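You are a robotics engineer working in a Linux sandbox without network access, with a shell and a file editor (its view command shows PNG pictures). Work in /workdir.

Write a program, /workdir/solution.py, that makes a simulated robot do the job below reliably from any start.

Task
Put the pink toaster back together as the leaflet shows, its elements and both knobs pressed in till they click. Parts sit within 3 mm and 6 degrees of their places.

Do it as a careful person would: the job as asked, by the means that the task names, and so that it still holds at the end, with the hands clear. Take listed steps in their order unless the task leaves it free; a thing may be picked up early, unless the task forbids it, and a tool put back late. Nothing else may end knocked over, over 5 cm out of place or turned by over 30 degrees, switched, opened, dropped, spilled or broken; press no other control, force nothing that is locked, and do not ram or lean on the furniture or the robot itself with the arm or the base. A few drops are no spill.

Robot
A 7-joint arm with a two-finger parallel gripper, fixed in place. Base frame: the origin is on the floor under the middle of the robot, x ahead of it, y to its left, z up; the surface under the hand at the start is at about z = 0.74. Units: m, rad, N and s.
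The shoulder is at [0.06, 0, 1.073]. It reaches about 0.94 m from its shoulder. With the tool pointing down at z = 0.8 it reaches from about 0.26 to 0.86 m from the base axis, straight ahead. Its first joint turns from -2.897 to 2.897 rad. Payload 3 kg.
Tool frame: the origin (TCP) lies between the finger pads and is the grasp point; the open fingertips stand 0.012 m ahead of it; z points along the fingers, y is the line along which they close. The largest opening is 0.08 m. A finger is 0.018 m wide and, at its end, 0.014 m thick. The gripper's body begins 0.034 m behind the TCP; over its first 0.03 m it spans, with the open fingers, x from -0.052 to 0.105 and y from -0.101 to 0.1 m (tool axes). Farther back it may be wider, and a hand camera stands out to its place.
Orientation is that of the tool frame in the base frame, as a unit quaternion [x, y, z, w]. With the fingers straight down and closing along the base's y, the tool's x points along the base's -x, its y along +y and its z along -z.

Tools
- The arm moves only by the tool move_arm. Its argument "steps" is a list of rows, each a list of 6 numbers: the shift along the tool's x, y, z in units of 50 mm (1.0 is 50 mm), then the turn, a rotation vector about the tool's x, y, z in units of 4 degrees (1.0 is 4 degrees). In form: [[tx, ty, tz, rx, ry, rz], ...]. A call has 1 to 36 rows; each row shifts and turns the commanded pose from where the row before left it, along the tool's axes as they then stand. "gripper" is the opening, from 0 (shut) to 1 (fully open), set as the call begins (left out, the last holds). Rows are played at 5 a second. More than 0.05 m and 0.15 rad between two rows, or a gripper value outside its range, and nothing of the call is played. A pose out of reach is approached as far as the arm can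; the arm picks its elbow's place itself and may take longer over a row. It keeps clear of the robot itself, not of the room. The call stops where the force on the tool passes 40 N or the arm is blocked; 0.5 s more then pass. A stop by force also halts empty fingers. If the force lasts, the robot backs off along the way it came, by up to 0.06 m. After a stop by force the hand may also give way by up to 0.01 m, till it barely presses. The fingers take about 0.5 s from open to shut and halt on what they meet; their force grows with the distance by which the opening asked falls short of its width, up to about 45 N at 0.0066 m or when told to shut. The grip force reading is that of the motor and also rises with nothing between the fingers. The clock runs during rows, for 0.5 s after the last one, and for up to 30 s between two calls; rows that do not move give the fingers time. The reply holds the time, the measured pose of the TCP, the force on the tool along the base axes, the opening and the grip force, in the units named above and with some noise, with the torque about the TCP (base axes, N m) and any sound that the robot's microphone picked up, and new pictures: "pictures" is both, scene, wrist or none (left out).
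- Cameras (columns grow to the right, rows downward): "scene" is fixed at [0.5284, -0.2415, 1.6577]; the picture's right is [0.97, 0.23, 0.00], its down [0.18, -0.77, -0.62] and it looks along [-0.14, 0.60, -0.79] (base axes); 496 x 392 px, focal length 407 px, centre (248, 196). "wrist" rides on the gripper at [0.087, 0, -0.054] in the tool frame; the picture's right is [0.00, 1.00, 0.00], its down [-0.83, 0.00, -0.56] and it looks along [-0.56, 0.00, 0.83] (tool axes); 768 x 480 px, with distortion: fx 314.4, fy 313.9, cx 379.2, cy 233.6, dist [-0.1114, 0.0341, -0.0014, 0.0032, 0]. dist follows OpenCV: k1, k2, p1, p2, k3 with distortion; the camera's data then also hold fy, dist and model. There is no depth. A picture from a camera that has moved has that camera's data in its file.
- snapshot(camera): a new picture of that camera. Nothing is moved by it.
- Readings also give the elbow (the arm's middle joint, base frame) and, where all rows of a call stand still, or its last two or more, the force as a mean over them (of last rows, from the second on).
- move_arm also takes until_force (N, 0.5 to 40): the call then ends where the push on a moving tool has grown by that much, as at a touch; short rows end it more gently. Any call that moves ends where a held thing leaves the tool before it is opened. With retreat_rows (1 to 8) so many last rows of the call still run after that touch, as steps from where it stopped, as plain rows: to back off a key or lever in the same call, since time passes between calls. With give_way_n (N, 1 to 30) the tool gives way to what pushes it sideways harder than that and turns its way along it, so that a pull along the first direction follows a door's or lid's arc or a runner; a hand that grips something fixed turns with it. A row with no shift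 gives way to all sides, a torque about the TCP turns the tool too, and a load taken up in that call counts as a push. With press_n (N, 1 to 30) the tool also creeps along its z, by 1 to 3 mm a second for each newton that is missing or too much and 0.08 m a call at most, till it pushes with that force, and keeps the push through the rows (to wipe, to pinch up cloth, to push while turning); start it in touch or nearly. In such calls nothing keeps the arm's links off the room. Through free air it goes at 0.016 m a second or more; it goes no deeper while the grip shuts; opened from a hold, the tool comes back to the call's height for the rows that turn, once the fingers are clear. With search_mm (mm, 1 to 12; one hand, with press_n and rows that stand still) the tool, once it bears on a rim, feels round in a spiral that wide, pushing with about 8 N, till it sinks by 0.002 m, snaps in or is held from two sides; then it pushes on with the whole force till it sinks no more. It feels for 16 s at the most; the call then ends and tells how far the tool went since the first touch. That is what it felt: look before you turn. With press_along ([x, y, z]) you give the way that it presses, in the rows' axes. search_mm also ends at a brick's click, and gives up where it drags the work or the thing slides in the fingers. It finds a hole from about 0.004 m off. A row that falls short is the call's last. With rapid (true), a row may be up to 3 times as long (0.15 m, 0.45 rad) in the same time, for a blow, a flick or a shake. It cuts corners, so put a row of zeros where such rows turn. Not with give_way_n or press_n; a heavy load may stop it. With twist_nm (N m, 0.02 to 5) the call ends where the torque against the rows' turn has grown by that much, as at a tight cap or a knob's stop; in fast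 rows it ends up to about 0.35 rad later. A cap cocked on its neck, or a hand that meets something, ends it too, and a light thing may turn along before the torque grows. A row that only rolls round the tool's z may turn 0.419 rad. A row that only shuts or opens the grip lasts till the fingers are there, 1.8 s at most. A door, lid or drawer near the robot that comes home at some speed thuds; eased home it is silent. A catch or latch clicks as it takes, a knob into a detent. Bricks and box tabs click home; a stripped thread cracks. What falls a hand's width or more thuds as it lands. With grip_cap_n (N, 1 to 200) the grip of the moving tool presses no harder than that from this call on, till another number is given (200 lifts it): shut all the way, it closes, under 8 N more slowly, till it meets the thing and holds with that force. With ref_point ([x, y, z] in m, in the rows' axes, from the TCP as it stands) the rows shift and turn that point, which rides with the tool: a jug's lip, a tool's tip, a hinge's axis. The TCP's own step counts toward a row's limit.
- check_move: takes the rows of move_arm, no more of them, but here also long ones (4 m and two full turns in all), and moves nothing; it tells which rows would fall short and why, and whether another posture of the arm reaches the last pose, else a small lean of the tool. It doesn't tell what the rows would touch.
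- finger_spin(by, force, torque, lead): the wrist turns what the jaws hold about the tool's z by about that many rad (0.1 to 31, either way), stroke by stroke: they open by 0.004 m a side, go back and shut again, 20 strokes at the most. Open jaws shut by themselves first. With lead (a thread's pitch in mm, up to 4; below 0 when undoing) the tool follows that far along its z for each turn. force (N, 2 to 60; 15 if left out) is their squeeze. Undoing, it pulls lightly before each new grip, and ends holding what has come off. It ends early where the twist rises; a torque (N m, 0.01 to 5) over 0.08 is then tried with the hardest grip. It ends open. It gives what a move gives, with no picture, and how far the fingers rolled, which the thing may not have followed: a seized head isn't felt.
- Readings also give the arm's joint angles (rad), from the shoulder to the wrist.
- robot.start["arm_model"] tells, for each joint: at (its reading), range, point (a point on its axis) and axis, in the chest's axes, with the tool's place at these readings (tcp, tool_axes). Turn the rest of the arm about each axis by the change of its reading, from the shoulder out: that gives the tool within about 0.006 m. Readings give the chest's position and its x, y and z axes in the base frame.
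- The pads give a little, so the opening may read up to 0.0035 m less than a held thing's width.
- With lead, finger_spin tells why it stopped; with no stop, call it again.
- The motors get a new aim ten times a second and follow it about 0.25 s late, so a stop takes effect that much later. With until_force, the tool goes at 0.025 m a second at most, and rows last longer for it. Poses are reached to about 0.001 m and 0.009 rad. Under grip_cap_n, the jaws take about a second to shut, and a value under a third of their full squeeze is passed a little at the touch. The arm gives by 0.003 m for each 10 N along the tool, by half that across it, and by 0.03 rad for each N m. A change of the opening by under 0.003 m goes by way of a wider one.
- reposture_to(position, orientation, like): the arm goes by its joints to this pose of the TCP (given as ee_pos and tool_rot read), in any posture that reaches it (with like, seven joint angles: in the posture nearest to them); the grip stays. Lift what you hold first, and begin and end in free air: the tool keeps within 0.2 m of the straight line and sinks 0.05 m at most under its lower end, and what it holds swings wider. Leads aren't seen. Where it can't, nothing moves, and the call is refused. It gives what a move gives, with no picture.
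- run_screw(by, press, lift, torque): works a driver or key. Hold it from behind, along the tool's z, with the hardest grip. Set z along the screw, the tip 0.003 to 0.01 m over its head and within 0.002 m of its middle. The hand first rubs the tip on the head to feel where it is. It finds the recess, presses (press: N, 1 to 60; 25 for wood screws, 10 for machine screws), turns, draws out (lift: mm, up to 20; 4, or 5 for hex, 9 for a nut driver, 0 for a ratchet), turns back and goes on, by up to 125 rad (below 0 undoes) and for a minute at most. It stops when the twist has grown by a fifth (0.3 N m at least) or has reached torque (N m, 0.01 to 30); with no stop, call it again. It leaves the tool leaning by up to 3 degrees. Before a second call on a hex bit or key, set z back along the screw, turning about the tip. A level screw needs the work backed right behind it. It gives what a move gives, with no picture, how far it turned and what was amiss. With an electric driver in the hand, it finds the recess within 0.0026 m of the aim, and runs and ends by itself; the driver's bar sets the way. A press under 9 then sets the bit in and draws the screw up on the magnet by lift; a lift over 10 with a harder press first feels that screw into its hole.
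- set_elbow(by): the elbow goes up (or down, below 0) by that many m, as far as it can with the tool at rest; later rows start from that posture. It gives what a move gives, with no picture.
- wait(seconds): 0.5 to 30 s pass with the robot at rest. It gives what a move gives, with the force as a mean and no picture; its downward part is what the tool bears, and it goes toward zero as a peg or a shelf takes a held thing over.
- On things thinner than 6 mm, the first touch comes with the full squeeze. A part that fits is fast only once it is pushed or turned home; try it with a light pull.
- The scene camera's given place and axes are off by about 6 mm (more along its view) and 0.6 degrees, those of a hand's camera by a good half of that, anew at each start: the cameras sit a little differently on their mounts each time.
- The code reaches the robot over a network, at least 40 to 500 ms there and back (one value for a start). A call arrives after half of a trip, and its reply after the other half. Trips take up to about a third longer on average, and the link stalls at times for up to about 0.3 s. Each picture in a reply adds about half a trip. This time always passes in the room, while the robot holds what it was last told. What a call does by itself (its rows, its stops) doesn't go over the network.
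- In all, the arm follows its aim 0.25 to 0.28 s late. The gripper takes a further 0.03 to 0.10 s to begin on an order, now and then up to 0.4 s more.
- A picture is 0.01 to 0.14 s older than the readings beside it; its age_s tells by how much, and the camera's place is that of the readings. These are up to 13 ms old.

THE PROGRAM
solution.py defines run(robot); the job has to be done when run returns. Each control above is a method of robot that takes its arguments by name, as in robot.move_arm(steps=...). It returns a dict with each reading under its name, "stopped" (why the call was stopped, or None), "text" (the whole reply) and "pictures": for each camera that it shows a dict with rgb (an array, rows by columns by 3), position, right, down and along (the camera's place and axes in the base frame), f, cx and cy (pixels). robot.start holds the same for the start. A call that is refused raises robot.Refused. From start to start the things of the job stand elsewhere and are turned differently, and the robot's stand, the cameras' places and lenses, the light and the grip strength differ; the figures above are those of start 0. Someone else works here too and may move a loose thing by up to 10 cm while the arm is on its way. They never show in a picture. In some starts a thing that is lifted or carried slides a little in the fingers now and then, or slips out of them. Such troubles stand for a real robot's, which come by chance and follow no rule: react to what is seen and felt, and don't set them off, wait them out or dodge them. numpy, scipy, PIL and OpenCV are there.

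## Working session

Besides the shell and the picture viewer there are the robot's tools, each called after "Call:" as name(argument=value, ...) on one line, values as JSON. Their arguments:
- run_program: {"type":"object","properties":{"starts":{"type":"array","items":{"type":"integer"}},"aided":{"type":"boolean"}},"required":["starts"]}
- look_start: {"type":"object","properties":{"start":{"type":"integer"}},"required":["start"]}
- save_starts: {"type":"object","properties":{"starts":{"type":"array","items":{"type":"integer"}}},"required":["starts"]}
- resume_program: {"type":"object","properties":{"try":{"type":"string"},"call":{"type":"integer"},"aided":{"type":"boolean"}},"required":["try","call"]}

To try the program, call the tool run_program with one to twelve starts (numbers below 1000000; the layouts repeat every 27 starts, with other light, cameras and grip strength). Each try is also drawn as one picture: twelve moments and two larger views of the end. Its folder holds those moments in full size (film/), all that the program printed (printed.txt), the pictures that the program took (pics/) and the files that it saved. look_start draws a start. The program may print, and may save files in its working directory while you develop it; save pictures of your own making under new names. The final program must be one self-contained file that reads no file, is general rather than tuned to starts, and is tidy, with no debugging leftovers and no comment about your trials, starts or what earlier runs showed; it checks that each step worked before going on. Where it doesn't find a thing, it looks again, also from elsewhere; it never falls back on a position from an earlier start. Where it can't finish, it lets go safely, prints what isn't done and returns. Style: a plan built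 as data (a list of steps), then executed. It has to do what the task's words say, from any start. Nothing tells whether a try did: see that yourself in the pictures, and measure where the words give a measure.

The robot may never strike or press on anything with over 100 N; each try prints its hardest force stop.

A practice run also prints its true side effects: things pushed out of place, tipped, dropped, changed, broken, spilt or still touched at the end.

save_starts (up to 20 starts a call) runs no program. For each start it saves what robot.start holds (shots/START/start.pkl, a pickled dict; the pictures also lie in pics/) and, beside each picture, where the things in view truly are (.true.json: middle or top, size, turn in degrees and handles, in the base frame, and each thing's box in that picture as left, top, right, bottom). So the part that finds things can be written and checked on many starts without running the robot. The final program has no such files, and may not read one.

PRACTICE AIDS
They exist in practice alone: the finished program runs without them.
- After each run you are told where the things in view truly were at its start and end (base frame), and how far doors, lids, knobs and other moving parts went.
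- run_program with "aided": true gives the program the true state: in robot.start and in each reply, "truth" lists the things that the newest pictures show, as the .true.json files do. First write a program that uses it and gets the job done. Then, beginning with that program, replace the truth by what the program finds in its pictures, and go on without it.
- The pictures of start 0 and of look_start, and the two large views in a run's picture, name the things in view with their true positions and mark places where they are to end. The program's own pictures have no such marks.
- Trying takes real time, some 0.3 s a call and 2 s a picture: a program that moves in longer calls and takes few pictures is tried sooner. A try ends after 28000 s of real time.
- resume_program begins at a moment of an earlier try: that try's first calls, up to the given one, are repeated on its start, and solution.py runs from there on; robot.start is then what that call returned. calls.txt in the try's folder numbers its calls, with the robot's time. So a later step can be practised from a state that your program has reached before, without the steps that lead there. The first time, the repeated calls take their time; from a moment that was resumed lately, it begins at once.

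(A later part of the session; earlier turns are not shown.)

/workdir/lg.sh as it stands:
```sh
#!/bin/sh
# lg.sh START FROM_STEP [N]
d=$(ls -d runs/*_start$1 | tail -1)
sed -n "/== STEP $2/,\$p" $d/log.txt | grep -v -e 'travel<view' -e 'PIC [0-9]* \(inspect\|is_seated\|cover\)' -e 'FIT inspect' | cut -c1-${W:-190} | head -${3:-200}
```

```bash
cd /workdir && cat p/d_arm.py p/e_parts.py p/f_bench.py d/spy.py
```

```text
# ------------------------------------------------------------------ moving

SHOULDER = (60, 0, 1073)
WRIST_MIDDLE = 45
UPPER_ARM, LOWER_ARM, FOREARM_RADIUS = 326.6, 392.8, 58


class Setback(Exception):
    """A step did not work out; the message tells how."""


def poses_between(poses, step, turn_step):
    """Evenly spaced poses that lead through the given ones in straight lines."""
    between = [poses[0]]
    for start, end in zip(poses, poses[1:]):
        way = untwist(inv(start) @ end)
        count = int(max(1, np.ceil(norm(way[:3]) / step), np.ceil(np.degrees(norm(way[3:])) / turn_step)))
        between += [start @ twist(way * (i + 1) / count) for i in range(count)]
    return between


def rows_between(poses, step, turn_step):
    poses = poses_between(poses, step, turn_step)
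    units = np.r_[[50] * 3, np.radians([4] * 3)]
    return [(untwist(inv(start) @ end) / units).tolist() for start, end in zip(poses, poses[1:])]


class Arm:
    """The robot's controls, in the working frame. The aim is the commanded pose."""

    def __init__(self, robot):
        self.robot, self.reply = robot, robot.start
        self.frame, self.mount, self.shoulder = np.eye(4), np.eye(4), np.array(SHOULDER, float)
        self.aim = self.pose
        self.lens = inv(self.pose) @ camera_pose(robot.start['pictures']['wrist'])
        self.heard = ''

    @property
    def pose(self):
        pose = shift(*np.multiply(self.reply['ee_pos'], 1e3))
        pose[:3, :3] = Rotation.from_quat(self.reply['tool_rot']).as_matrix()
        return inv(self.frame) @ pose

    @property
    def opening(self):
        return self.reply['gripper_width'] * 1e3

    @property
    def force(self):
        return np.array(self.reply.get('mean force', self.reply['contact_force'])) @ self.frame[:3, :3]

    def work_in(self, frame):
        self.aim = inv(frame) @ self.frame @ self.aim
        self.frame, self.shoulder = frame, apply(inv(frame), SHOULDER)

    def move(self, *poses, step=40, turn_step=7.5, rest=0, opening=None, **options):
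        """Goes through the poses and tells why it stopped short, if it did."""
        rows = rows_between([self.aim, *poses], step, turn_step) + [[0] * 6] * rest
        if opening is not None:
            options['gripper'] = float(np.clip(opening / 80, 0, 1))
        for first in range(0, len(rows), 36):
            self.reply = self.robot.move_arm(steps=rows[first:first + 36], **options)
            self.heard += self.reply.get('heard', '')
            if self.reply['stopped'] or 'press_n' in options:
                self.aim = self.pose
                return self.reply['stopped']
        self.aim = poses[-1] if poses else self.aim
        error = untwist(inv(self.aim) @ self.pose)
        if norm(error[:3]) > 12 or norm(error[3:]) > .08:
            self.aim = self.pose
            return 'the pose is out of reach'
        if norm(self.force) < 2:
            self.aim = self.aim @ twist(.3 * error)
        return None

    def grip(self, opening, **options):
        self.move(rest=3, opening=opening, **options)

    def reaches(self, *poses):
        rows = rows_between([self.aim, *poses], 1000, 90)
        return not self.robot.check_move(steps=rows).get('would fall short')

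    def look(self):
        picture = self.robot.snapshot(camera='wrist')['pictures']['wrist']
        view = View(picture, inv(self.frame) @ camera_pose(picture) @ self.mount)
        return view.without([(fingers(round(self.opening)), self.pose)], 7)

    def wrist(self, pose):
        return apply(pose, (*88 * unit(apply(inv(pose), self.shoulder)[:2]), -207))

    def forearm(self, pose):
        """Points along the middle of the forearm, from the wrist on, as low as it may come."""
        wrist = self.wrist(pose)
        return wrist + np.arange(0, 310, 50)[:, None] * unit(self.shoulder - wrist)

    def bend(self, pose):
        """How far the tool is bent down from the line of the forearm, with the elbow up."""
        reach = self.wrist(pose) - self.shoulder
        stretch = norm(reach)
        inner = np.arccos(np.clip((LOWER_ARM ** 2 + stretch ** 2 - UPPER_ARM ** 2) / (2 * LOWER_ARM * stretch), -1, 1))
        tool = np.arctan2(-pose[2, 2], pose[:2, 2] @ unit(reach[:2]))
        return np.degrees(tool - inner + np.arcsin(reach[2] / stretch)) - 12

    def lift_elbow(self):
        """Brings the elbow back up if it has sunk to one side."""
        elbow = apply(inv(self.frame), np.multiply(self.reply['elbow'], 1e3))
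        across = unit(np.cross(self.wrist(self.pose) - self.shoulder, (0, 0, 1)))
        if abs((elbow - self.shoulder) @ across) > 60 and self.bend(self.pose) > 15:
            self.reply = self.robot.set_elbow(by=.3)

    def is_wound(self):
        """Whether the upper arm or the forearm has rolled over."""
        return np.abs(self.reply['joint angles'])[[2, 4]].max() > 1.7

    def unwind(self):
        """Brings the tool, which points down with the camera outward, back to where it is with the elbow up."""
        x, y, _ = self.reply['ee_pos']
        self.reply = self.robot.reposture_to(position=self.reply['ee_pos'], orientation=self.reply['tool_rot'],
                                             like=[float(np.arctan2(y, x)), 0, 0, 2, 0, 1.1, 0])
        self.aim = self.pose

    def drawn_in(self, pose):
        """The pose, moved toward the shoulder as far as it takes to bring it within easy reach."""
        reach = self.wrist(pose) - self.shoulder
        excess = norm(reach[:2]) - np.sqrt(max(0, 700 ** 2 - reach[2] ** 2))
        return shift(*-max(0, excess) * unit(reach[:2])) @ pose

    def bearing(self, pose):
        """The direction from the shoulder to the tool."""
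        return np.degrees(np.arctan2(*(pose[:3, 3] - self.shoulder)[1::-1]))

    def heading(self, pose):
        """Where the camera faces, counted so that the wrist's stop lies at both ends of the scale."""
        middle = self.bearing(pose) + WRIST_MIDDLE
        return middle + wrap(np.degrees(np.arctan2(-pose[0, 1], pose[1, 1])) - middle)

    def strain(self, pose):
        """How near a pose takes the arm to the end of its reach or the wrist to one of its stops."""
        stretch, bend = norm(self.wrist(pose) - self.shoulder), self.bend(pose)
        swing = abs(self.heading(pose) - self.bearing(pose) - WRIST_MIDDLE)
        if stretch > 714 or swing > 175 or bend < -20:
            return np.inf
        return max(0, stretch - 640) / 25 + max(0, 20 - bend) / 6 + max(0, swing - 125) / 15 + swing / 300

    def sweep(self, start, end):
        """Poses from start to end that turn the wrist the way it can go."""
        def posture(pose):
            bearing, heading = self.bearing(pose), self.heading(pose)
            tilt = untwist(turn('z', -bearing) @ pose @ inv(hand_at((0, 0, 0), heading - bearing)))[3:]
            return np.r_[bearing, heading - bearing, pose[:3, 3], tilt]

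        first, last = posture(start), posture(end)
        return [shift(*p[2:5]) @ turn('z', p[0]) @ twist((0, 0, 0, *p[5:])) @ hand_at((0, 0, 0), p[1])
                for p in np.linspace(first, last, 2 + int(abs(last - first)[:2].max() // 45))[1:]]

    def facing(self, target, distance, heading, elevation):
        """The tool pose from which the camera looks down at the target."""
        pose = hand_at((0, 0, 0), heading, 56 - elevation)
        camera = pose @ self.lens
        return shift(*(target - camera[:3, 3] - distance * camera[:3, 2])) @ pose


# ------------------------------------------------------------------- parts

@dataclass(eq=False)
class Grasp:
    """The tool's pose in the part's frame, the width held and the opening on the way in.

    Some grasps only serve to shift or turn a part, not to seat it.
    """
    pose: np.ndarray
    width: float
    opening: float
    cost: float = 0.0
    seats: bool = True


@dataclass(eq=False)
class Kind:
    """A kind of part. Its rests are the ways it can stand or lie, each nearer upright than the next."""
    shape: Shape
    count: int
    rests: list
    symmetry: int
    grasps: list
    cell: float
    lift: float
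    tilt: float
    least: float
    squeeze: float = 200
    reversible: bool = False
    finish: Finish = None
    shows_held: bool = False

    def likenesses(self):
        """The turns that leave a part of this kind looking the same."""
        over = shift(*self.shape.middle) @ turn('x', 180) @ shift(*-self.shape.middle)
        return [flip @ spin for flip in [np.eye(4), over][:1 + self.reversible] for spin in spins(self.symmetry)]

    def mixups(self):
        """Shifts and turns of a long part under which many of its edges fall on one another."""
        along, middle = np.eye(3)[np.argmax(self.shape.size)], self.shape.middle
        about = shift(*middle) @ turn('z', 180) @ shift(*-middle)
        return [*(shift(*along * way) for way in range(-40, 41, 4) if way), shift(y=-24), shift(y=24),
                *(about @ shift(*along * way) for way in range(-20, 21, 4) if self.symmetry == 1)]

    def resemblance(self, views, pose, others):
        """How far the views show the kind's finish inside its outline, from 0 to 1."""
        if not self.finish:
            return 1
        inside = apply(pose, self.shape.middle + .75 * (self.shape.skin(4) - self.shape.middle))
        return min(1, self.finish.share(views, inside, others) / .8)


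@dataclass(eq=False)
class Part:
    kind: Kind
    pose: np.ndarray
    fitted: bool = False
    misses: int = 0

    @property
    def middle(self):
        return apply(self.pose, self.kind.shape.middle)


def tipped(shape, axis, degrees=90):
    """The pose of a shape turned over and put back on the ground."""
    pose = turn(axis, degrees) @ shift(*-shape.middle)
    return shift(z=-apply(pose, shape.skin(2))[:, 2].min()) @ pose


def lying_grasps(shape, above):
    """Grasps that shift a round part while it lies, across it or from end to end, so far above its axis."""
    width, _, length = shape.size
    lengthwise = shift(*shape.middle) @ turn('x', 90)
    return [*(Grasp(hand_at((-above, 0, length / 2), 0, lean), width, width + 14, 1, False) for lean in (90, 66, 56, 120, 135)),
            *(Grasp(lengthwise @ hand_at((0, 0, above + extra), heading), length, length + 14, 3 + extra, False)
              for heading in (0, 180) for extra in (0, 2))]


UPRIGHT, ROUND = np.eye(4), 24
GUARD_FLAT = tipped(GUARD, 'x')

SPRINGS = Kind(
    SPRING, 2, [UPRIGHT, tipped(SPRING, 'y')], ROUND,
    [*(Grasp(hand_at((-lean / 10, 0, 28), 0, lean), 15, 32, abs(lean) / 20) for lean in (0, 15, 25, 33, -30, -45)),
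     Grasp(hand_at((-10.5, 0, 20), 0, 45), 15, 32, 4), Grasp(hand_at((-10.5, 0, 23), 0, 37), 15, 32, 4),
     *lying_grasps(SPRING, 10)],
    cell=1.25, lift=.5, tilt=.5, least=.24, squeeze=20, reversible=True, finish=Finish(.68, .6, .06))

CARRIAGES = Kind(
    CARRIAGE, 1, [shift(z=5)], 1,
    [Grasp(hand_at((0, y, 20.5), heading), 20, 36, y > 0) for y in (-17.5, 17.5) for heading in (90, 270)],
    cell=2.5, lift=4, tilt=3, least=.42, shows_held=True)

GUARDS = Kind(
    GUARD, 2, [UPRIGHT, tipped(GUARD, 'y'), GUARD_FLAT], 2,
    [*(Grasp(hand_at((0, 12, z), heading), 2.5, 11, z - 73) for heading in (0, 180) for z in (73, 76)),
     *(Grasp(hand_at((-20, 0, 74), heading, lean), 26.5, 44, seats=False) for heading, lean in ((0, 45), (180, -45))),
     *(Grasp(inv(GUARD_FLAT) @ turn('z', heading) @ hand_at((x + aside, 0, z), 0, lean), 76, 80,
             cost + abs(aside) / 20 + z / 30, seats=False)
       for x, lean, cost in ((20, -45, 0), (20, -36, 2), (-20, 34, 2), (0, 0, 0), (0, 20, 1), (0, -20, 1))
       for heading, aside, z in itertools.product((0, 180), (-25, 0, 25), (23, 29)))],
    cell=1.5, lift=3, tilt=5, least=.4, shows_held=True)

ELEMENTS = Kind(
    ELEMENT, 3, [UPRIGHT], 2, [Grasp(hand_at((x, 0, 93), 0), 3, 16, abs(x) / 15) for x in (0, -14, 14)],
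    cell=1.5, lift=.7, tilt=6, least=.36)

SHELLS = Kind(
    SHELL, 1, [UPRIGHT], 1,
    [Grasp(turn('z', heading) @ hand_at((-x, 0, 127), 0, lean), 16, 26, cost)
     for heading in (0, 180) for x, lean, cost in ((0, 0, 0), (10, 20, 1), (30, 20, 2), (35, 27, 3), (32, 34, 3))],
    cell=2.5, lift=4, tilt=5, least=.4, shows_held=True)

TRAYS = Kind(
    TRAY, 1, [UPRIGHT], 1,
    [Grasp(hand_at((0, -14.5, 17), 90), 36, 50), Grasp(hand_at((0, -18.5, 19), 90, 28), 36, 50, 3),
     Grasp(hand_at((0, -14.5, 17), 270), 36, 50, 3, seats=False)],
    cell=2, lift=.5, tilt=1.5, least=.42)


def button_kind(shape, least, finish):
    width = shape.size[0]
    return Kind(
        shape, 1, [UPRIGHT, tipped(shape, 'y')], ROUND,
        [Grasp(hand_at((-5, 0, 18), 0, 27), width, width + 16), Grasp(hand_at((-6, 0, 20), 0, 36), width, width + 16, 3),
         *(Grasp(hand_at((0, 0, z), 0, lean), width, width + 16, abs(lean) / 20, False)
           for z, lean in ((16, 0), (19, -25), (19, -45))), *lying_grasps(shape, 5)],
        cell=1.5, lift=.5, tilt=.5, least=least, finish=finish)


KNOBS, DIALS = button_kind(KNOB, .3, Finish(1.15, .17)), button_kind(DIAL, .27, Finish(.03, .13))
KINDS = [SHELLS, ELEMENTS, GUARDS, CARRIAGES, TRAYS, KNOBS, DIALS, SPRINGS]


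# --------------------------------------------------------------- the bench

GROUND = [(TABLE, UPRIGHT), (BOARD, UPRIGHT)]
FIXTURES = [(HOLDERS, UPRIGHT), (PEGS, UPRIGHT), (ROOM, UPRIGHT)]
WHOLE_TABLE = (-520, 600, -215, 240)
RACK_SLOTS = [shift(x, -12.4) @ turn('z', 90) for x in (190, 233, 276)]


class Bench:
    """What is known to stand where, and what pictures show of it. At a mirage the fingers found nothing."""

    def __init__(self):
        self.parts, self.mirages = [], []

    def things(self, *but):
        return [(BASE, UPRIGHT), *((part.kind.shape, part.pose) for part in self.parts if part not in but)]

    def loose(self, kind=None):
        return [part for part in self.parts if not part.fitted and kind in (None, part.kind)]

    def missing(self, kind):
        return kind.count - sum(part.kind is kind for part in self.parts)

    def note_miss(self, part):
        part.misses += 1
        if part.misses > 2:
            self.parts.remove(part)
            self.mirages.append(part)

    def fit(self, kind, views, guess, *but):
        """The pose and score of a part near the guess, in the nearest views that have it."""
        middle = apply(guess, kind.shape.middle)
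        others = [(shape, pose) for shape, pose in self.things(*but) if norm(apply(pose, shape.middle) - middle) < 260]
        views = [view for view in views if view.sees(apply(guess, kind.shape.skin(30))).mean() > .4]
        views = sorted(views, key=lambda view: norm(view.pose[:3, 3] - middle))[:4]
        if not views:
            return guess, 0.0
        freedom, starts = (5, 5, kind.lift, kind.tilt, kind.tilt, 4), [guess]
        if kind.tilt > 4:
            for height, lean in itertools.product((0, kind.shape.high[2]), (-4, 4)):
                starts.append(guess @ shift(z=height) @ turn('x', lean) @ shift(z=-height))
        pose, score = best(refine(kind.shape, views, start, freedom, (4, 3, 2)) for start in starts)
        pose, score = refine(kind.shape, views, pose, freedom, (2, 1.5, 1, 1), others)
        if kind.finish or score < .25:
            return pose, score * kind.resemblance(views, pose, others)
        for _ in range(3):
            other, _ = best(refine(kind.shape, views, pose @ mixup, freedom, (2,), others) for mixup in kind.mixups())
            other, merit = refine(kind.shape, views, other, freedom, (2, 1.5, 1, 1), others)
            if merit < score + .005:
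                break
            pose, score = other, merit
        return pose, score

    def shows(self, part, views):
        """Whether the views show the part where it is thought to be."""
        kind, others = part.kind, self.things(part)
        pose, score = refine(kind.shape, views, part.pose, (2, 2, 1, 1, 1, 1.5), (3, 2, 1.5, 1), others)
        near = norm(apply(pose, kind.shape.middle) - part.middle) < 3.5
        return near and score * kind.resemblance(views, pose, others) > .7 * kind.least

    def has_room(self, kind, pose, *but):
        """Whether a part could be there: on the ground, and inside no other."""
        points = apply(pose, kind.shape.skin(8))
        solid = [(shape if shape is BASE else shape.hull(), place) for shape, place in self.things(*but)]
        known = [part for part in self.parts + self.mirages if part not in but]
        twin = any(norm(part.middle - apply(pose, kind.shape.middle)) < 14 for part in known)
        return -6 < gaps(points, GROUND).min() < 10.5 and gaps(points, solid).min() > -1 and not twin

    def sightings(self, kind, views, area, keep, *but):
        """Where the views may show a part of the kind: a list of poses and scores for each way it can rest."""
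        bare = [view.without(self.things(*but), 1) for view in views]
        areas = [area]
        if kind.finish:
            areas, keep = [around(spot, 15) for spot in kind.finish.spots(bare, area, kind.shape.size[0], keep)], 1
        for rest in kind.rests[:1] + kind.rests[:0:-1]:
            period = 360 if rest[2, 2] < .9 else 1 if kind.symmetry == ROUND else 360 / kind.symmetry
            guesses = RACK_SLOTS if kind is ELEMENTS and rest is UPRIGHT else [
                guess for area, floor in itertools.product(areas, (0, TABLE_Z))
                for guess in search(kind.shape, bare, shift(z=floor) @ rest, area, period, kind.cell, keep, ROOM.solids)]
            fits = [self.fit(kind, views, guess, *but) for guess in guesses if self.has_room(kind, guess, *but)]
            yield [(pose, score) for pose, score in fits if self.has_room(kind, pose, *but)]


# ---- dev only
import pickle as _pk, time as _tm, sys as _sys, traceback as _tb
def log(*a):
    open('log.txt','a').write(' '.join(' '.join(str(x) for x in a).replace('array','').split()).replace('[ ','[')+'\n')
def pr(P):
    return '%s%s'%(P[:3,3].round(1),Rotation.from_matrix(P[:3,:3]).as_euler('ZYX',degrees=True).round(1))
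np.set_printoptions(suppress=True,linewidth=300,precision=2)
G={}
class Spy:
    def __init__(s,robot): s.r=robot;s.start=robot.start;s.Refused=robot.Refused;s.n=0;s.truth=robot.start.get('truth');s.k=0
    def __getattr__(s,name):
        def call(**kw):
            s.n+=1;r=getattr(s.r,name)(**kw)
            if _tm.time()-G['t']>G.get('wall',2700): raise SystemExit('wall')
            if name in('set_elbow','reposture_to'): log(' ',s.n,name,'t%.0f'%r['time_s'],np.round(G['f'].arm.reply['joint angles'],1),'>',np.round(r['joint angles'],1),'dp',((np.array(r['ee_pos'])-G['f'].arm.reply['ee_pos'])*1e3).round(1),r['stopped'] or '')
            if name=='check_move' and r.get('would fall short'): log('  short',str(r['would fall short'])[:110])
            if name=='snapshot':
                s.truth=r.get('truth');p=dict(r['pictures'][kw['camera']]);f=G['f'];a=f.arm;g=f.guide;s.k+=1
                p['png']=cv2.imencode('.png',p.pop('rgb'))[1];who=[_sys._getframe(i).f_code.co_name for i in range(2,7)]
                who=[w for w in who if w not in('view','w','close_views')][0]
                p.update(truth=s.truth,frame=a.frame,mount=a.mount,hand=a.frame@a.pose,opening=a.opening,tag=who,call=s.n,step=G.get('step'),
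                         parts=[(q.kind.shape.name,q.pose,q.fitted) for q in f.bench.parts],held=g.held and (g.held.kind.shape.name,g.hold))
                _pk.dump(p,open('v%03d.pkl'%s.k,'wb'))
                log(s.n,'PIC',s.k,who,'HELD '+vs(g.held.kind,a.pose@g.hold,a.pose) if g.held else '')
            return r
        return call
def vs(kind,pose,axes=np.eye(4)):
    "truth minus estimate"
    a=G['f'].arm;th=a.robot.truth or [];th=th['things'] if isinstance(th,dict) else th;m=apply(pose,kind.shape.middle)
    T=[(apply(inv(a.frame),np.array(t['centre'])*1e3)-m,wrap(t['yaw']-yaw_of(a.frame)),t['tilt']) for t in th if kind.shape.name in t['name']]
    s='%s %s y%.0f t%.0f'%(kind.shape.name,m.round().astype(int),yaw_of(pose),angle(pose[:3,2],(0,0,1)))
    if not T: return s
    d,y,t=min(T,key=lambda t:norm(t[0]));return s+' true+%s y%.0f t%s'%((d@axes[:3,:3]).round(1),y,t)
def hook(cls,name,after=None,before=None):
    old=getattr(cls,name)
    def w(self,*a,**k):
        if before: before(self,*a,**k)
        out=old(self,*a,**k)
        if after: after(self,out,*a,**k)
        return out
    setattr(cls,name,w)
def _moved(self,out,*poses,**kw):
    P=self.pose;L=self.reply;who=[_sys._getframe(i).f_code.co_name for i in range(2,6)];who='<'.join([w for w in who if w not in('go','w')][:2])
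    extra=[v for k,v in L.items() if k in('heard','the tool went since the first touch')]
    e='e%s'%(P[:3,3]-poses[-1][:3,3]).round(1) if poses else ''
    log(' ',self.robot.n,'t%.0f'%L['time_s'],who,P[:3,3].round(1),'h%.0f l%.0f'%(self.heading(P),np.degrees(np.arctan2(-P[2,0],-P[2,2]))),e,'F%s'%self.force.round().astype(int),'w%.1f'%self.opening,
        'q%s b%.0f'%(np.round(L['joint angles'],1),self.bend(P)) if who.startswith('travel') or out and 'blocked' in out else '',(out or '')[:110].replace("the force on the tool changed by as much as was asked",'TOUCH').split(';')[0],extra or '')
hook(Arm,'move',_moved)
hook(Fitter,'__init__',before=lambda s,r:G.update(f=s))
hook(Fitter,'complete',before=lambda s,st:(G.update(step=st.label),log('== STEP',st.label,'cpu %.0f wall %.0f'%(_tm.process_time(),_tm.time()-G['t']))))
def _fit(s,out,kind,views,guess,*but):
    G['fit']=out;who=_sys._getframe(2).f_code.co_name
    if who in('take','is_seated','inspect'): log('FIT',who,'%.2f'%out[1],vs(kind,out[0]),'d',(out[0]-guess)[:3,3].round(1))
hook(Bench,'fit',_fit)
hook(Bench,'shows',lambda s,out,p,V:log('SHOWS',out,'%.2f'%G['ref'][1],vs(p.kind,p.pose),'d',(G['ref'][0]-p.pose)[:3,3].round(1)))
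_refine=refine
def refine(*a,**k): G['ref']=_refine(*a,**k);return G['ref']
hook(Scout,'inspect',lambda s,out,p:log('INSPECT',out,vs(p.kind,p.pose)))
hook(Scout,'survey',lambda s,out,*a,**k:log('SURVEY',' | '.join('%s %s'%(p.kind.shape.name,p.middle.round().astype(int)) for p in s.bench.parts)))
hook(Scout,'find_base',lambda s,out:log('BASE',pr(s.arm.frame),'mount',pr(s.arm.mount),len(out)))
def _tr(s,out,part,goals,seating,ignore=()):
    a=s.arm;hl=lambda P:'%s h%.0f l%.0f'%(P[:3,3].round().astype(int),a.heading(P),np.degrees(np.arctan2(-P[2,0],-P[2,2])))
    log('PLAN',part.kind.shape.name,'seat' if seating else 'park',len(goals),[q.kind.shape.name for q in ignore] or '',out and 'g%d %s -> %s'%(part.kind.grasps.index(out.grasp),hl(out.pick),hl(out.goal@out.grasp.pose)))
hook(Planner,'transfer',_tr)
def _ch(s,out):
    g=s.guide
    if not g.held.kind.shows_held: s.arm.look()
    elif not np.allclose(G['hold'],g.hold): log('NEWHOLD',vs(g.held.kind,s.arm.pose@g.hold,s.arm.pose))
hook(Fitter,'check_hold',_ch,lambda s:G.update(hold=s.guide.hold))
def _rec(s):
    if s.guide.held and s.arm.opening<1.01:
        s.arm.robot.snapshot(camera='wrist');log('DROP',G['step'],vs(s.guide.held.kind,s.guide.held.pose),'from',s.taken_from[:3,3].round())
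hook(Fitter,'recover',before=_rec)
_print=print
def print(*a):
    _print(*a);log('!!',*a);G['n']=G.get('n',0)+1
    if G['n']>G.get('most',5) and not a[0].startswith(('Not','The')): raise SystemExit('too many')
_run=run
def run(robot):
    G['t']=_tm.time()
    import cProfile,pstats,io;pf=cProfile.Profile();cv2.setNumThreads(1)
    try: pf.runcall(_run,Spy(robot))
    except BaseException: log(_tb.format_exc()[-400:]);_print('EXC')
    o=io.StringIO();pstats.Stats(pf,stream=o).sort_stats('cumtime').print_stats(45);open('prof.txt','w').write(o.getvalue())
    import resource;log('END cpu %.0f wall %.0f MB %d'%(_tm.process_time(),_tm.time()-G['t'],resource.getrusage(0).ru_maxrss//1024))
```

```bash
cd /workdir && W=230 ./lg.sh 352 'front spring' 150
```

```text
== STEP front spring cpu 120 wall 551
INSPECT True spring [-278 109 -5] y-93 t90 true+[-0.5 -1.5 -0.1] y-2 t90
PLAN spring seat 1 None
PLAN spring park 5 None
PLAN spring park 60 None
PLAN spring seat 1 ['dial'] None
PLAN spring park 5 ['dial'] None
PLAN spring park 60 ['dial'] None
PLAN spring seat 1 ['tray'] None
PLAN spring park 5 ['tray'] None
PLAN spring park 57 ['tray'] None
PLAN spring seat 1 ['shell'] None
PLAN spring park 5 ['shell'] None
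PLAN spring park 60 ['shell'] g10 [-278 109 5] h266 l-34 -> [-220 25 17] h240 l-34
INSPECT True shell [-312 6 65] y0 t0 true+[0.1 -0. -0.2] y0 t0
PLAN shell park 4 g6 [-302 6 128] h180 l20 -> [130 -175 127] h180 l20
109 t223 travel<take [-301. 6. 172.4] h180 l20 e[1. 0.2 -0.1] F[0 0 0] w26.2 q[1.4 0.8 0.1 1.3 0.3 0.8 -1.1] b47
110 PIC 30 verify
SHOWS True 0.57 shell [-312 6 65] y0 t0 true+[0.1 -0. -0.2] y0 t0 d [-0.4 -0.6 -0.5]
111 t224 take<park [-301. 6. 172.4] h180 l20 F[0 0 0] w26.2
112 t226 settle<take [-302.1 6.2 151.9] h180 l20 e[-0.1 0.4 0.4] F[-1 0 0] w26.2
113 t228 creep<take [-302.1 7. 127.9] h180 l20 e[-0.1 1.1 0.3] F[-1 0 0] w26.2
114 t229 grip<take [-302.5 6.1 128. ] h180 l19 F[-1 -2 1] w16.0
115 t230 take<park [-301.9 5.8 147.4] h180 l20 e[0.1 -0.4 -0.3] F[0 0 -3] w16.1
116 t235 travel<set_down [131.8 -175.5 149.5] h180 l20 e[2.3 -0.5 -3. ] F[0 0 -4] w16.1 q[1.1 -0.1 -0.2 2.7 0.6 0.6 -1.9] b27
117 t237 creep<set_down [130.7 -174.8 138.9] h180 l19 e[1.2 0.2 5.4] F[0 -1 -4] w16.0 stopped in row 5: TOUCH
118 t238 creep<set_down [128.9 -175.1 136.3] h180 l19 e[-0.6 -0.1 2.8] F[-2 0 1] w16.1
119 t239 creep<set_down [129.6 -174.7 135.1] h180 l20 e[0.1 0.3 11.6] F[-1 0 0] w16.1 stopped in row 4: TOUCH
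120 t241 creep<set_down [129.6 -175.2 135.4] h180 l20 e[0.1 -0.2 11.9] F[-1 -1 0] w16.1 stopped in row 4: TOUCH
121 t242 let_go<set_down [129.1 -176.5 135.6] h180 l20 e[-0.5 -1.2 0.2] F[0 0 -2] w16.1
122 t243 grip<let_go [129.3 -175.7 134.7] h180 l20 F[0 0 0] w24.7
123 t245 let_go<set_down [128.3 -175.5 172.7] h180 l20 e[-1.1 0.1 -2.5] F[0 0 -1] w24.7
INSPECT True spring [-278 108 -5] y-92 t90 true+[-0.4 -1.3 -0.1] y-2 t90
PLAN spring seat 1 None
PLAN spring park 5 None
PLAN spring park 60 g10 [-278 108 5] h268 l-34 -> [-220 25 17] h240 l-34
132 t267 travel<take [-278. 108.9 50.2] h268 l-34 e[-0.1 0.4 -0.2] F[0 0 0] w29.2 q[1.6 1.3 -0.3 0.9 -0.2 0.6 -2.1] b30
133 PIC 33 verify
SHOWS True 0.31 spring [-278 108 -5] y-92 t90 true+[-0.4 -1.3 -0.1] y-2 t90 d [-0. -0. -0.2]
134 t268 take<park [-278. 109. 50.4] h268 l-34 F[0 0 0] w29.2
135 t270 settle<take [-277.8 109.1 29. ] h268 l-34 e[0.1 0.6 -0.4] F[0 -1 0] w29.2
136 t270 settle<take [-277.8 109. 29.1] h268 l-34 e[0.1 0.8 -0.2] F[-1 0 0] w29.2
137 t272 creep<take [-278.4 108.5 6.3] h268 l-34 e[-0.5 0. 1.1] F[0 -1 1] w29.2
138 t274 grip<take [-277.9 108.7 6. ] h268 l-34 F[0 0 0] w13.5
139 t276 take<park [-278.8 108.6 26.3] h268 l-34 e[-0.8 0.1 0.6] F[0 0 0] w13.5
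140 t279 travel<set_down [-218.9 25.5 42.4] h240 l-34 e[1. 0.3 -0.7] F[0 0 -1] w13.5 q[1.9 1. -0.5 1.4 -0.3 0.6 -1.6] b32
141 set_elbow t280 [1.9 1. -0.5 1.4 -0.3 0.6 -1.6] > [1.6 1. -0.1 1.4 -0.8 0.8 -1.3] dp [0.4 0.2 0. ]
142 t282 creep<set_down [-219. 24.6 23.3] h240 l-34 e[0.6 -0.7 -0.6] F[0 0 -1] w13.5
143 t284 creep<set_down [-219.6 24.9 17.6] h240 l-34 e[-0.1 -0.2 3.9] F[0 -1 0] w13.5 stopped in row 7: TOUCH
144 t286 creep<set_down [-219.6 25.2 17.6] h240 l-34 e[-0.1 0.1 3.9] F[0 -1 1] w13.5 stopped in row 3: TOUCH
145 t286 let_go<set_down [-219.6 25.2 17.6] h240 l-34 e[0. 0. 0.] F[0 -1 0] w13.5
146 t288 grip<let_go [-219.6 25.2 17.6] h240 l-34 F[0 0 0] w22.6
147 t289 let_go<set_down [-219.1 24. 57.4] h240 l-34 e[0.4 -1.1 -0.2] F[0 1 0] w22.6
INSPECT True spring [-220 24 7] y59 t90 true+[0.2 -0.3 -0.1] y-30 t90
PLAN spring seat 1 g7 [-224 17 18] h239 l-53 -> [102 -10 87] h270 l37
156 t302 travel<take [-224.7 17.2 62.7] h239 l-53 e[-0.3 -0.1 -0.2] F[0 0 0] w32.0 q[1.8 1. -0.3 1.4 -1. 0.9 -1.1] b26
157 PIC 36 verify
SHOWS True 0.35 spring [-220 24 7] y59 t90 true+[0.2 -0.3 -0.1] y-30 t90 d [0.1 0.2 0. ]
158 t303 take<insert [-224.7 17.2 62.7] h239 l-53 F[0 0 0] w32.0
159 t305 settle<take [-224.9 17. 41.4] h239 l-53 e[-0.4 -0.2 -0.5] F[1 0 -1] w32.0
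160 t306 creep<take [-225.3 16.7 17.7] h239 l-53 e[-0.7 -0.4 -0.1] F[0 -1 0] w32.0
161 t308 grip<take [-225.3 17. 18. ] h239 l-53 F[0 0 0] w13.5
162 t310 take<insert [-225.3 17.4 38.3] h239 l-53 e[-0.4 0.4 0.5] F[0 -1 0] w13.5
163 t315 travel<insert [102.6 -10. 157.4] h270 l37 e[1.1 0.4 0.7] F[0 0 0] w13.5 q[0.9 0.7 0.1 1.4 0. 1.6 -2.9] b95
164 PIC 37 _ch HELD spring [103 -21 149] y-90 t0 true+[0.4 0.3 0.2] y-22 t180
165 t316 settle<feed [102.8 -10. 156. ] h270 l37 e[1.3 0.4 -0.7] F[-1 0 0] w13.5
166 t317 settle<feed [101.2 -10. 155.1] h270 l37 e[0.3 0.6 -1.4] F[-1 0 0] w13.5
167 t318 creep<advance [101.6 -9. 145.9] h270 l37 e[0.6 1.5 0.2] F[0 -1 1] w13.5
168 t319 settle<feed [101.5 -8.9 146.1] h270 l37 e[0. 1.5 0.2] F[0 0 0] w13.5
169 t320 settle<feed [101.9 -10.2 146.1] h270 l37 e[0.5 0.9 0.2] F[0 0 0] w13.5
170 t322 creep<advance [101. -10.9 134.5] h270 l37 e[-0.6 -0.2 -0.1] F[-1 1 0] w13.5
171 t325 creep<advance [101.2 -10.7 97.3] h270 l36 e[-0.2 0.1 11.5] F[0 0 0] w13.5 stopped in row 12: TOUCH
172 t326 creep<advance [101.2 -10.9 97.5] h270 l37 e[-0.2 -0. 11.7] F[1 -1 0] w13.5 stopped in row 2: TOUCH
173 t328 insert<work_toward [102.1 -11.3 155.8] h270 l37 e[0.8 -0.4 -0.9] F[0 0 -1] w13.5
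174 t330 travel<insert [101.4 -10. 156.4] h270 l37 e[-0.1 0.4 -0.3] F[0 0 0] w13.5 q[0.9 0.7 0.1 1.4 0. 1.6 -3. ] b94
175 PIC 38 _ch HELD spring [101 -21 148] y-90 t0 true+[-0.3 0.2 -0.6] y-22 t180
176 t331 settle<feed [101.4 -9.8 156.3] h270 l37 e[-0.1 0.6 -0.4] F[0 1 0] w13.5
177 t332 creep<advance [101.2 -10.4 145.3] h270 l37 e[-0.3 -0.2 0.4] F[0 0 0] w13.5
178 t333 settle<feed [101.5 -10.4 145.1] h270 l37 e[0. -0. -0.3] F[0 1 0] w13.5
179 t335 creep<advance [100.9 -11. 135.5] h270 l37 e[-0.6 -0.6 0.6] F[2 0 1] w13.5
180 t338 creep<advance [100.9 -10.2 97.4] h270 l37 e[-0.4 0.4 12.1] F[0 0 0] w13.5 stopped in row 12: TOUCH
181 t339 creep<advance [100.9 -10.2 97.2] h270 l36 e[-0.5 0.4 11.9] F[0 0 2] w13.5 stopped in row 3: TOUCH
182 t341 insert<work_toward [101.7 -10.9 157.7] h270 l37 e[0.8 -0.7 0.9] F[0 2 0] w13.5
!! front spring: the spring does not go in
183 t346 travel<set_down [-225.1 14.3 41.5] h239 l-53 e[-0.2 -2.4 -1.5] F[0 0 0] w13.5 q[1.8 1. -0.3 1.4 -1. 0.9 -1. ] b25
184 t348 creep<set_down [-224.5 15.7 23.2] h239 l-53 e[0.4 -0.2 -0.3] F[0 0 0] w13.5
185 t350 creep<set_down [-224.6 16.7 18.1] h239 l-53 e[0.1 0.8 4.7] F[1 0 1] w13.5 stopped in row 7: TOUCH
186 t351 creep<set_down [-223.7 15.9 18.1] h239 l-53 e[1.1 0. 4.7] F[1 -1 1] w13.5 stopped in row 4: TOUCH
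187 t352 let_go<set_down [-223.9 16. 18.1] h239 l-53 e[-0.1 0.1 0. ] F[0 0 1] w13.5
188 t354 grip<let_go [-223.9 16. 18.1] h239 l-53 F[0 0 0] w22.8
189 t356 let_go<set_down [-224.1 16.6 57.4] h239 l-53 e[-0.4 0.6 -0.7] F[1 0 0] w22.8
INSPECT True spring [-219 24 7] y58 t90 true+[-0.1 -0.7 -0.2] y-31 t90
PLAN spring seat 1 g7 [-224 17 18] h239 l-53 -> [102 -10 87] h270 l37
198 t369 travel<take [-223.9 18.4 63.5] h239 l-53 e[-0.3 1.5 0.5] F[0 0 0] w31.6 q[1.8 1. -0.3 1.4 -1. 0.9 -1.1] b26
199 PIC 41 verify
SHOWS True 0.35 spring [-219 24 7] y58 t90 true+[-0.1 -0.7 -0.2] y-31 t90 d [0.5 0. 0. ]
200 t370 take<insert [-223.9 18.2 63.5] h239 l-53 F[0 0 0] w31.6
201 t371 settle<take [-224.2 16.8 40.6] h239 l-53 e[-0.7 -0.2 -1.4] F[0 0 0] w31.6
202 t372 settle<take [-223.6 16.2 40.6] h239 l-53 e[-0.3 -0.9 -1. ] F[1 1 0] w31.6
203 t373 settle<take [-224. 17.6 40.4] h239 l-53 e[-0.6 0.3 -0.9] F[1 -1 -1] w31.6
204 t374 settle<take [-223.1 17.2 40.9] h239 l-53 e[0.2 0.3 -0.1] F[1 1 0] w31.6
205 t376 creep<take [-222.4 16.2 17.1] h239 l-53 e[0.8 -0.9 0.1] F[0 0 0] w31.6
206 t378 grip<take [-222.4 16.1 17.1] h239 l-53 F[0 0 0] w13.6
207 t380 take<insert [-223.2 16.5 37.4] h239 l-53 e[-0.4 -0.1 0.4] F[0 0 0] w13.6
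208 t384 travel<insert [101.8 -12.7 155.5] h270 l37 e[0.3 -1.3 -0.6] F[0 0 0] w13.6 q[0.9 0.7 0.1 1.4 0.1 1.6 -3. ] b94
209 PIC 42 _ch HELD spring [102 -22 147] y-90 t0 true+[0.5 -0.2 -0.2] y-23 t180
210 t385 settle<feed [101.6 -12.1 155.9] h270 l37 e[0.1 -0.7 -0.2] F[-1 0 0] w13.6
211 t386 settle<feed [101.6 -12. 156. ] h270 l37 e[0.1 -0.9 -0.1] F[0 0 1] w13.6
212 t387 settle<feed [102.3 -11.1 155.9] h270 l37 e[0.8 -0.2 -0.1] F[0 0 0] w13.6
213 t388 settle<feed [101.2 -10.7 157.1] h270 l37 e[-0. 0.4 1.1] F[-1 0 1] w13.6
214 t389 settle<feed [101.6 -12. 156.9] h270 l37 e[0.2 -0.5 0.6] F[1 0 0] w13.6
215 t390 creep<advance [101.8 -10.9 143.7] h270 l37 e[0.3 0.8 -0. ] F[0 0 -1] w13.6
216 t391 settle<feed [101.5 -12.1 143.5] h270 l37 e[0. -0.8 -0.2] F[0 0 0] w13.6
217 t392 settle<feed [101.2 -10.9 143.8] h270 l37 e[-0.4 0.1 0.2] F[0 0 -1] w13.6
218 t394 creep<advance [101.4 -11.6 134.2] h270 l37 e[-0.1 -0.6 0.2] F[0 0 0] w13.6
219 t397 creep<advance [101.6 -10.8 97.6] h270 l37 e[0.2 0.4 12.6] F[1 0 1] w13.6 stopped in row 12: TOUCH
220 t398 creep<advance [101.6 -10.7 97.5] h270 l37 e[0.2 0.5 12.5] F[0 0 -1] w13.6 stopped in row 2: TOUCH
221 t400 insert<work_toward [101.2 -10.2 156.7] h270 l37 e[-0.4 0.6 0.5] F[0 0 0] w13.6
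222 t402 travel<insert [100.9 -9.9 157.2] h270 l37 e[-0.6 1.5 1.1] F[0 0 0] w13.6 q[0.9 0.7 0.1 1.4 0. 1.7 -2.9] b95
223 PIC 43 _ch HELD spring [101 -20 149] y-90 t0 true+[-0.3 -0.1 -0.1] y-23 t179
224 t403 settle<feed [100.4 -11.4 157.1] h270 l37 e[-1.1 -0. 1. ] F[0 0 0] w13.6
225 t404 settle<feed [101.4 -11.7 156.3] h270 l37 e[-0.5 -0.3 -0.1] F[0 0 0] w13.6
226 t405 creep<advance [101.1 -12.3 144.1] h270 l37 e[-0.6 -0.8 -0.1] F[0 0 -1] w13.6
227 t406 settle<feed [101.1 -12.1 144.4] h270 l37 e[-0.4 -0.8 0.3] F[0 -1 0] w13.6
228 t407 settle<feed [100.9 -11.1 144.4] h270 l37 e[-0.7 -0. 0.2] F[0 0 0] w13.6
229 t408 settle<feed [102.1 -11.4 144.2] h270 l37 e[0.2 -0.3 -0. ] F[1 1 0] w13.6
230 t410 creep<advance [102.6 -11.2 133. ] h270 l37 e[0.7 0.1 -1.1] F[-1 1 0] w13.6
231 t413 creep<advance [102.4 -11.4 97.8] h270 l37 e[0.3 -0.1 12. ] F[0 1 0] w13.6 stopped in row 11: TOUCH
232 t414 creep<advance [102.4 -11.4 97.6] h270 l37 e[0.3 -0.1 11.8] F[1 1 -1] w13.6 stopped in row 2: TOUCH
233 t416 insert<work_toward [102.7 -11.4 156.4] h270 l37 e[0.3 0. 0.3] F[0 0 -1] w13.6
!! front spring: the spring does not go in
234 t421 travel<set_down [-223.2 17.9 41.9] h239 l-53 e[0.5 1. -0.2] F[0 0 -1] w13.6 q[1.7 1. -0.2 1.4 -1. 0.9 -1. ] b25
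235 t422 creep<set_down [-223.6 16.5 22.4] h239 l-53 e[-0.1 -0.7 -0.6] F[1 0 0] w13.6
236 t425 creep<set_down [-223.6 17. 16.8] h239 l-53 e[-0.1 0.1 4. ] F[1 0 0] w13.6 stopped in row 7: TOUCH
237 t426 creep<set_down [-223.7 16.7 16.7] h239 l-53 e[-0.2 -0.2 3.9] F[1 0 1] w13.6 stopped in row 3: TOUCH
238 t427 let_go<set_down [-223.6 17. 16.7] h239 l-53 e[0.1 0.2 0. ] F[0 -1 0] w13.6
239 t428 grip<let_go [-223.8 17. 16.8] h239 l-53 F[0 0 0] w22.5
240 t430 let_go<set_down [-224.3 17.3 55.8] h239 l-53 e[-0.6 0.5 -0.9] F[0 1 0] w22.5
INSPECT True spring [-219 24 7] y-34 t90 true+[0.4 -0.7 0.3] y-31 t90
PLAN spring seat 1 g7 [-223 18 18] h239 l-53 -> [102 -10 87] h270 l37
249 t443 travel<take [-222.8 17.9 62.6] h239 l-53 e[0.5 0.3 0.1] F[0 0 0] w32.1 q[1.8 1. -0.2 1.4 -1. 0.9 -1. ] b26
250 PIC 46 verify
SHOWS True 0.35 spring [-219 24 7] y-34 t90 true+[0.4 -0.7 0.3] y-31 t90 d [0. -0.3 -0. ]
251 t444 take<insert [-222.8 17.9 62.6] h239 l-53 F[0 0 0] w32.1
252 t446 settle<take [-223.4 17.1 40.4] h239 l-53 e[-0. -0.6 -1.1] F[0 0 0] w32.1
253 t447 creep<take [-223.4 17.2 16.5] h239 l-53 e[-0.1 -0.3 -0.7] F[0 1 -1] w32.1
254 t449 grip<take [-223.4 17.2 16.7] h239 l-53 F[0 0 0] w13.7
255 t451 take<insert [-224.1 17.5 37.5] h239 l-53 e[-0.7 0.2 0.6] F[-1 0 1] w13.7
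256 t455 travel<insert [100.9 -10.4 156.4] h270 l37 e[-0.6 0.9 0. ] F[0 0 0] w13.7 q[0.8 0.7 0.2 1.4 0. 1.7 -2.9] b95
257 PIC 47 _ch HELD spring [101 -20 148] y-90 t0 true+[0.1 0. -0.4] y-23 t180
```

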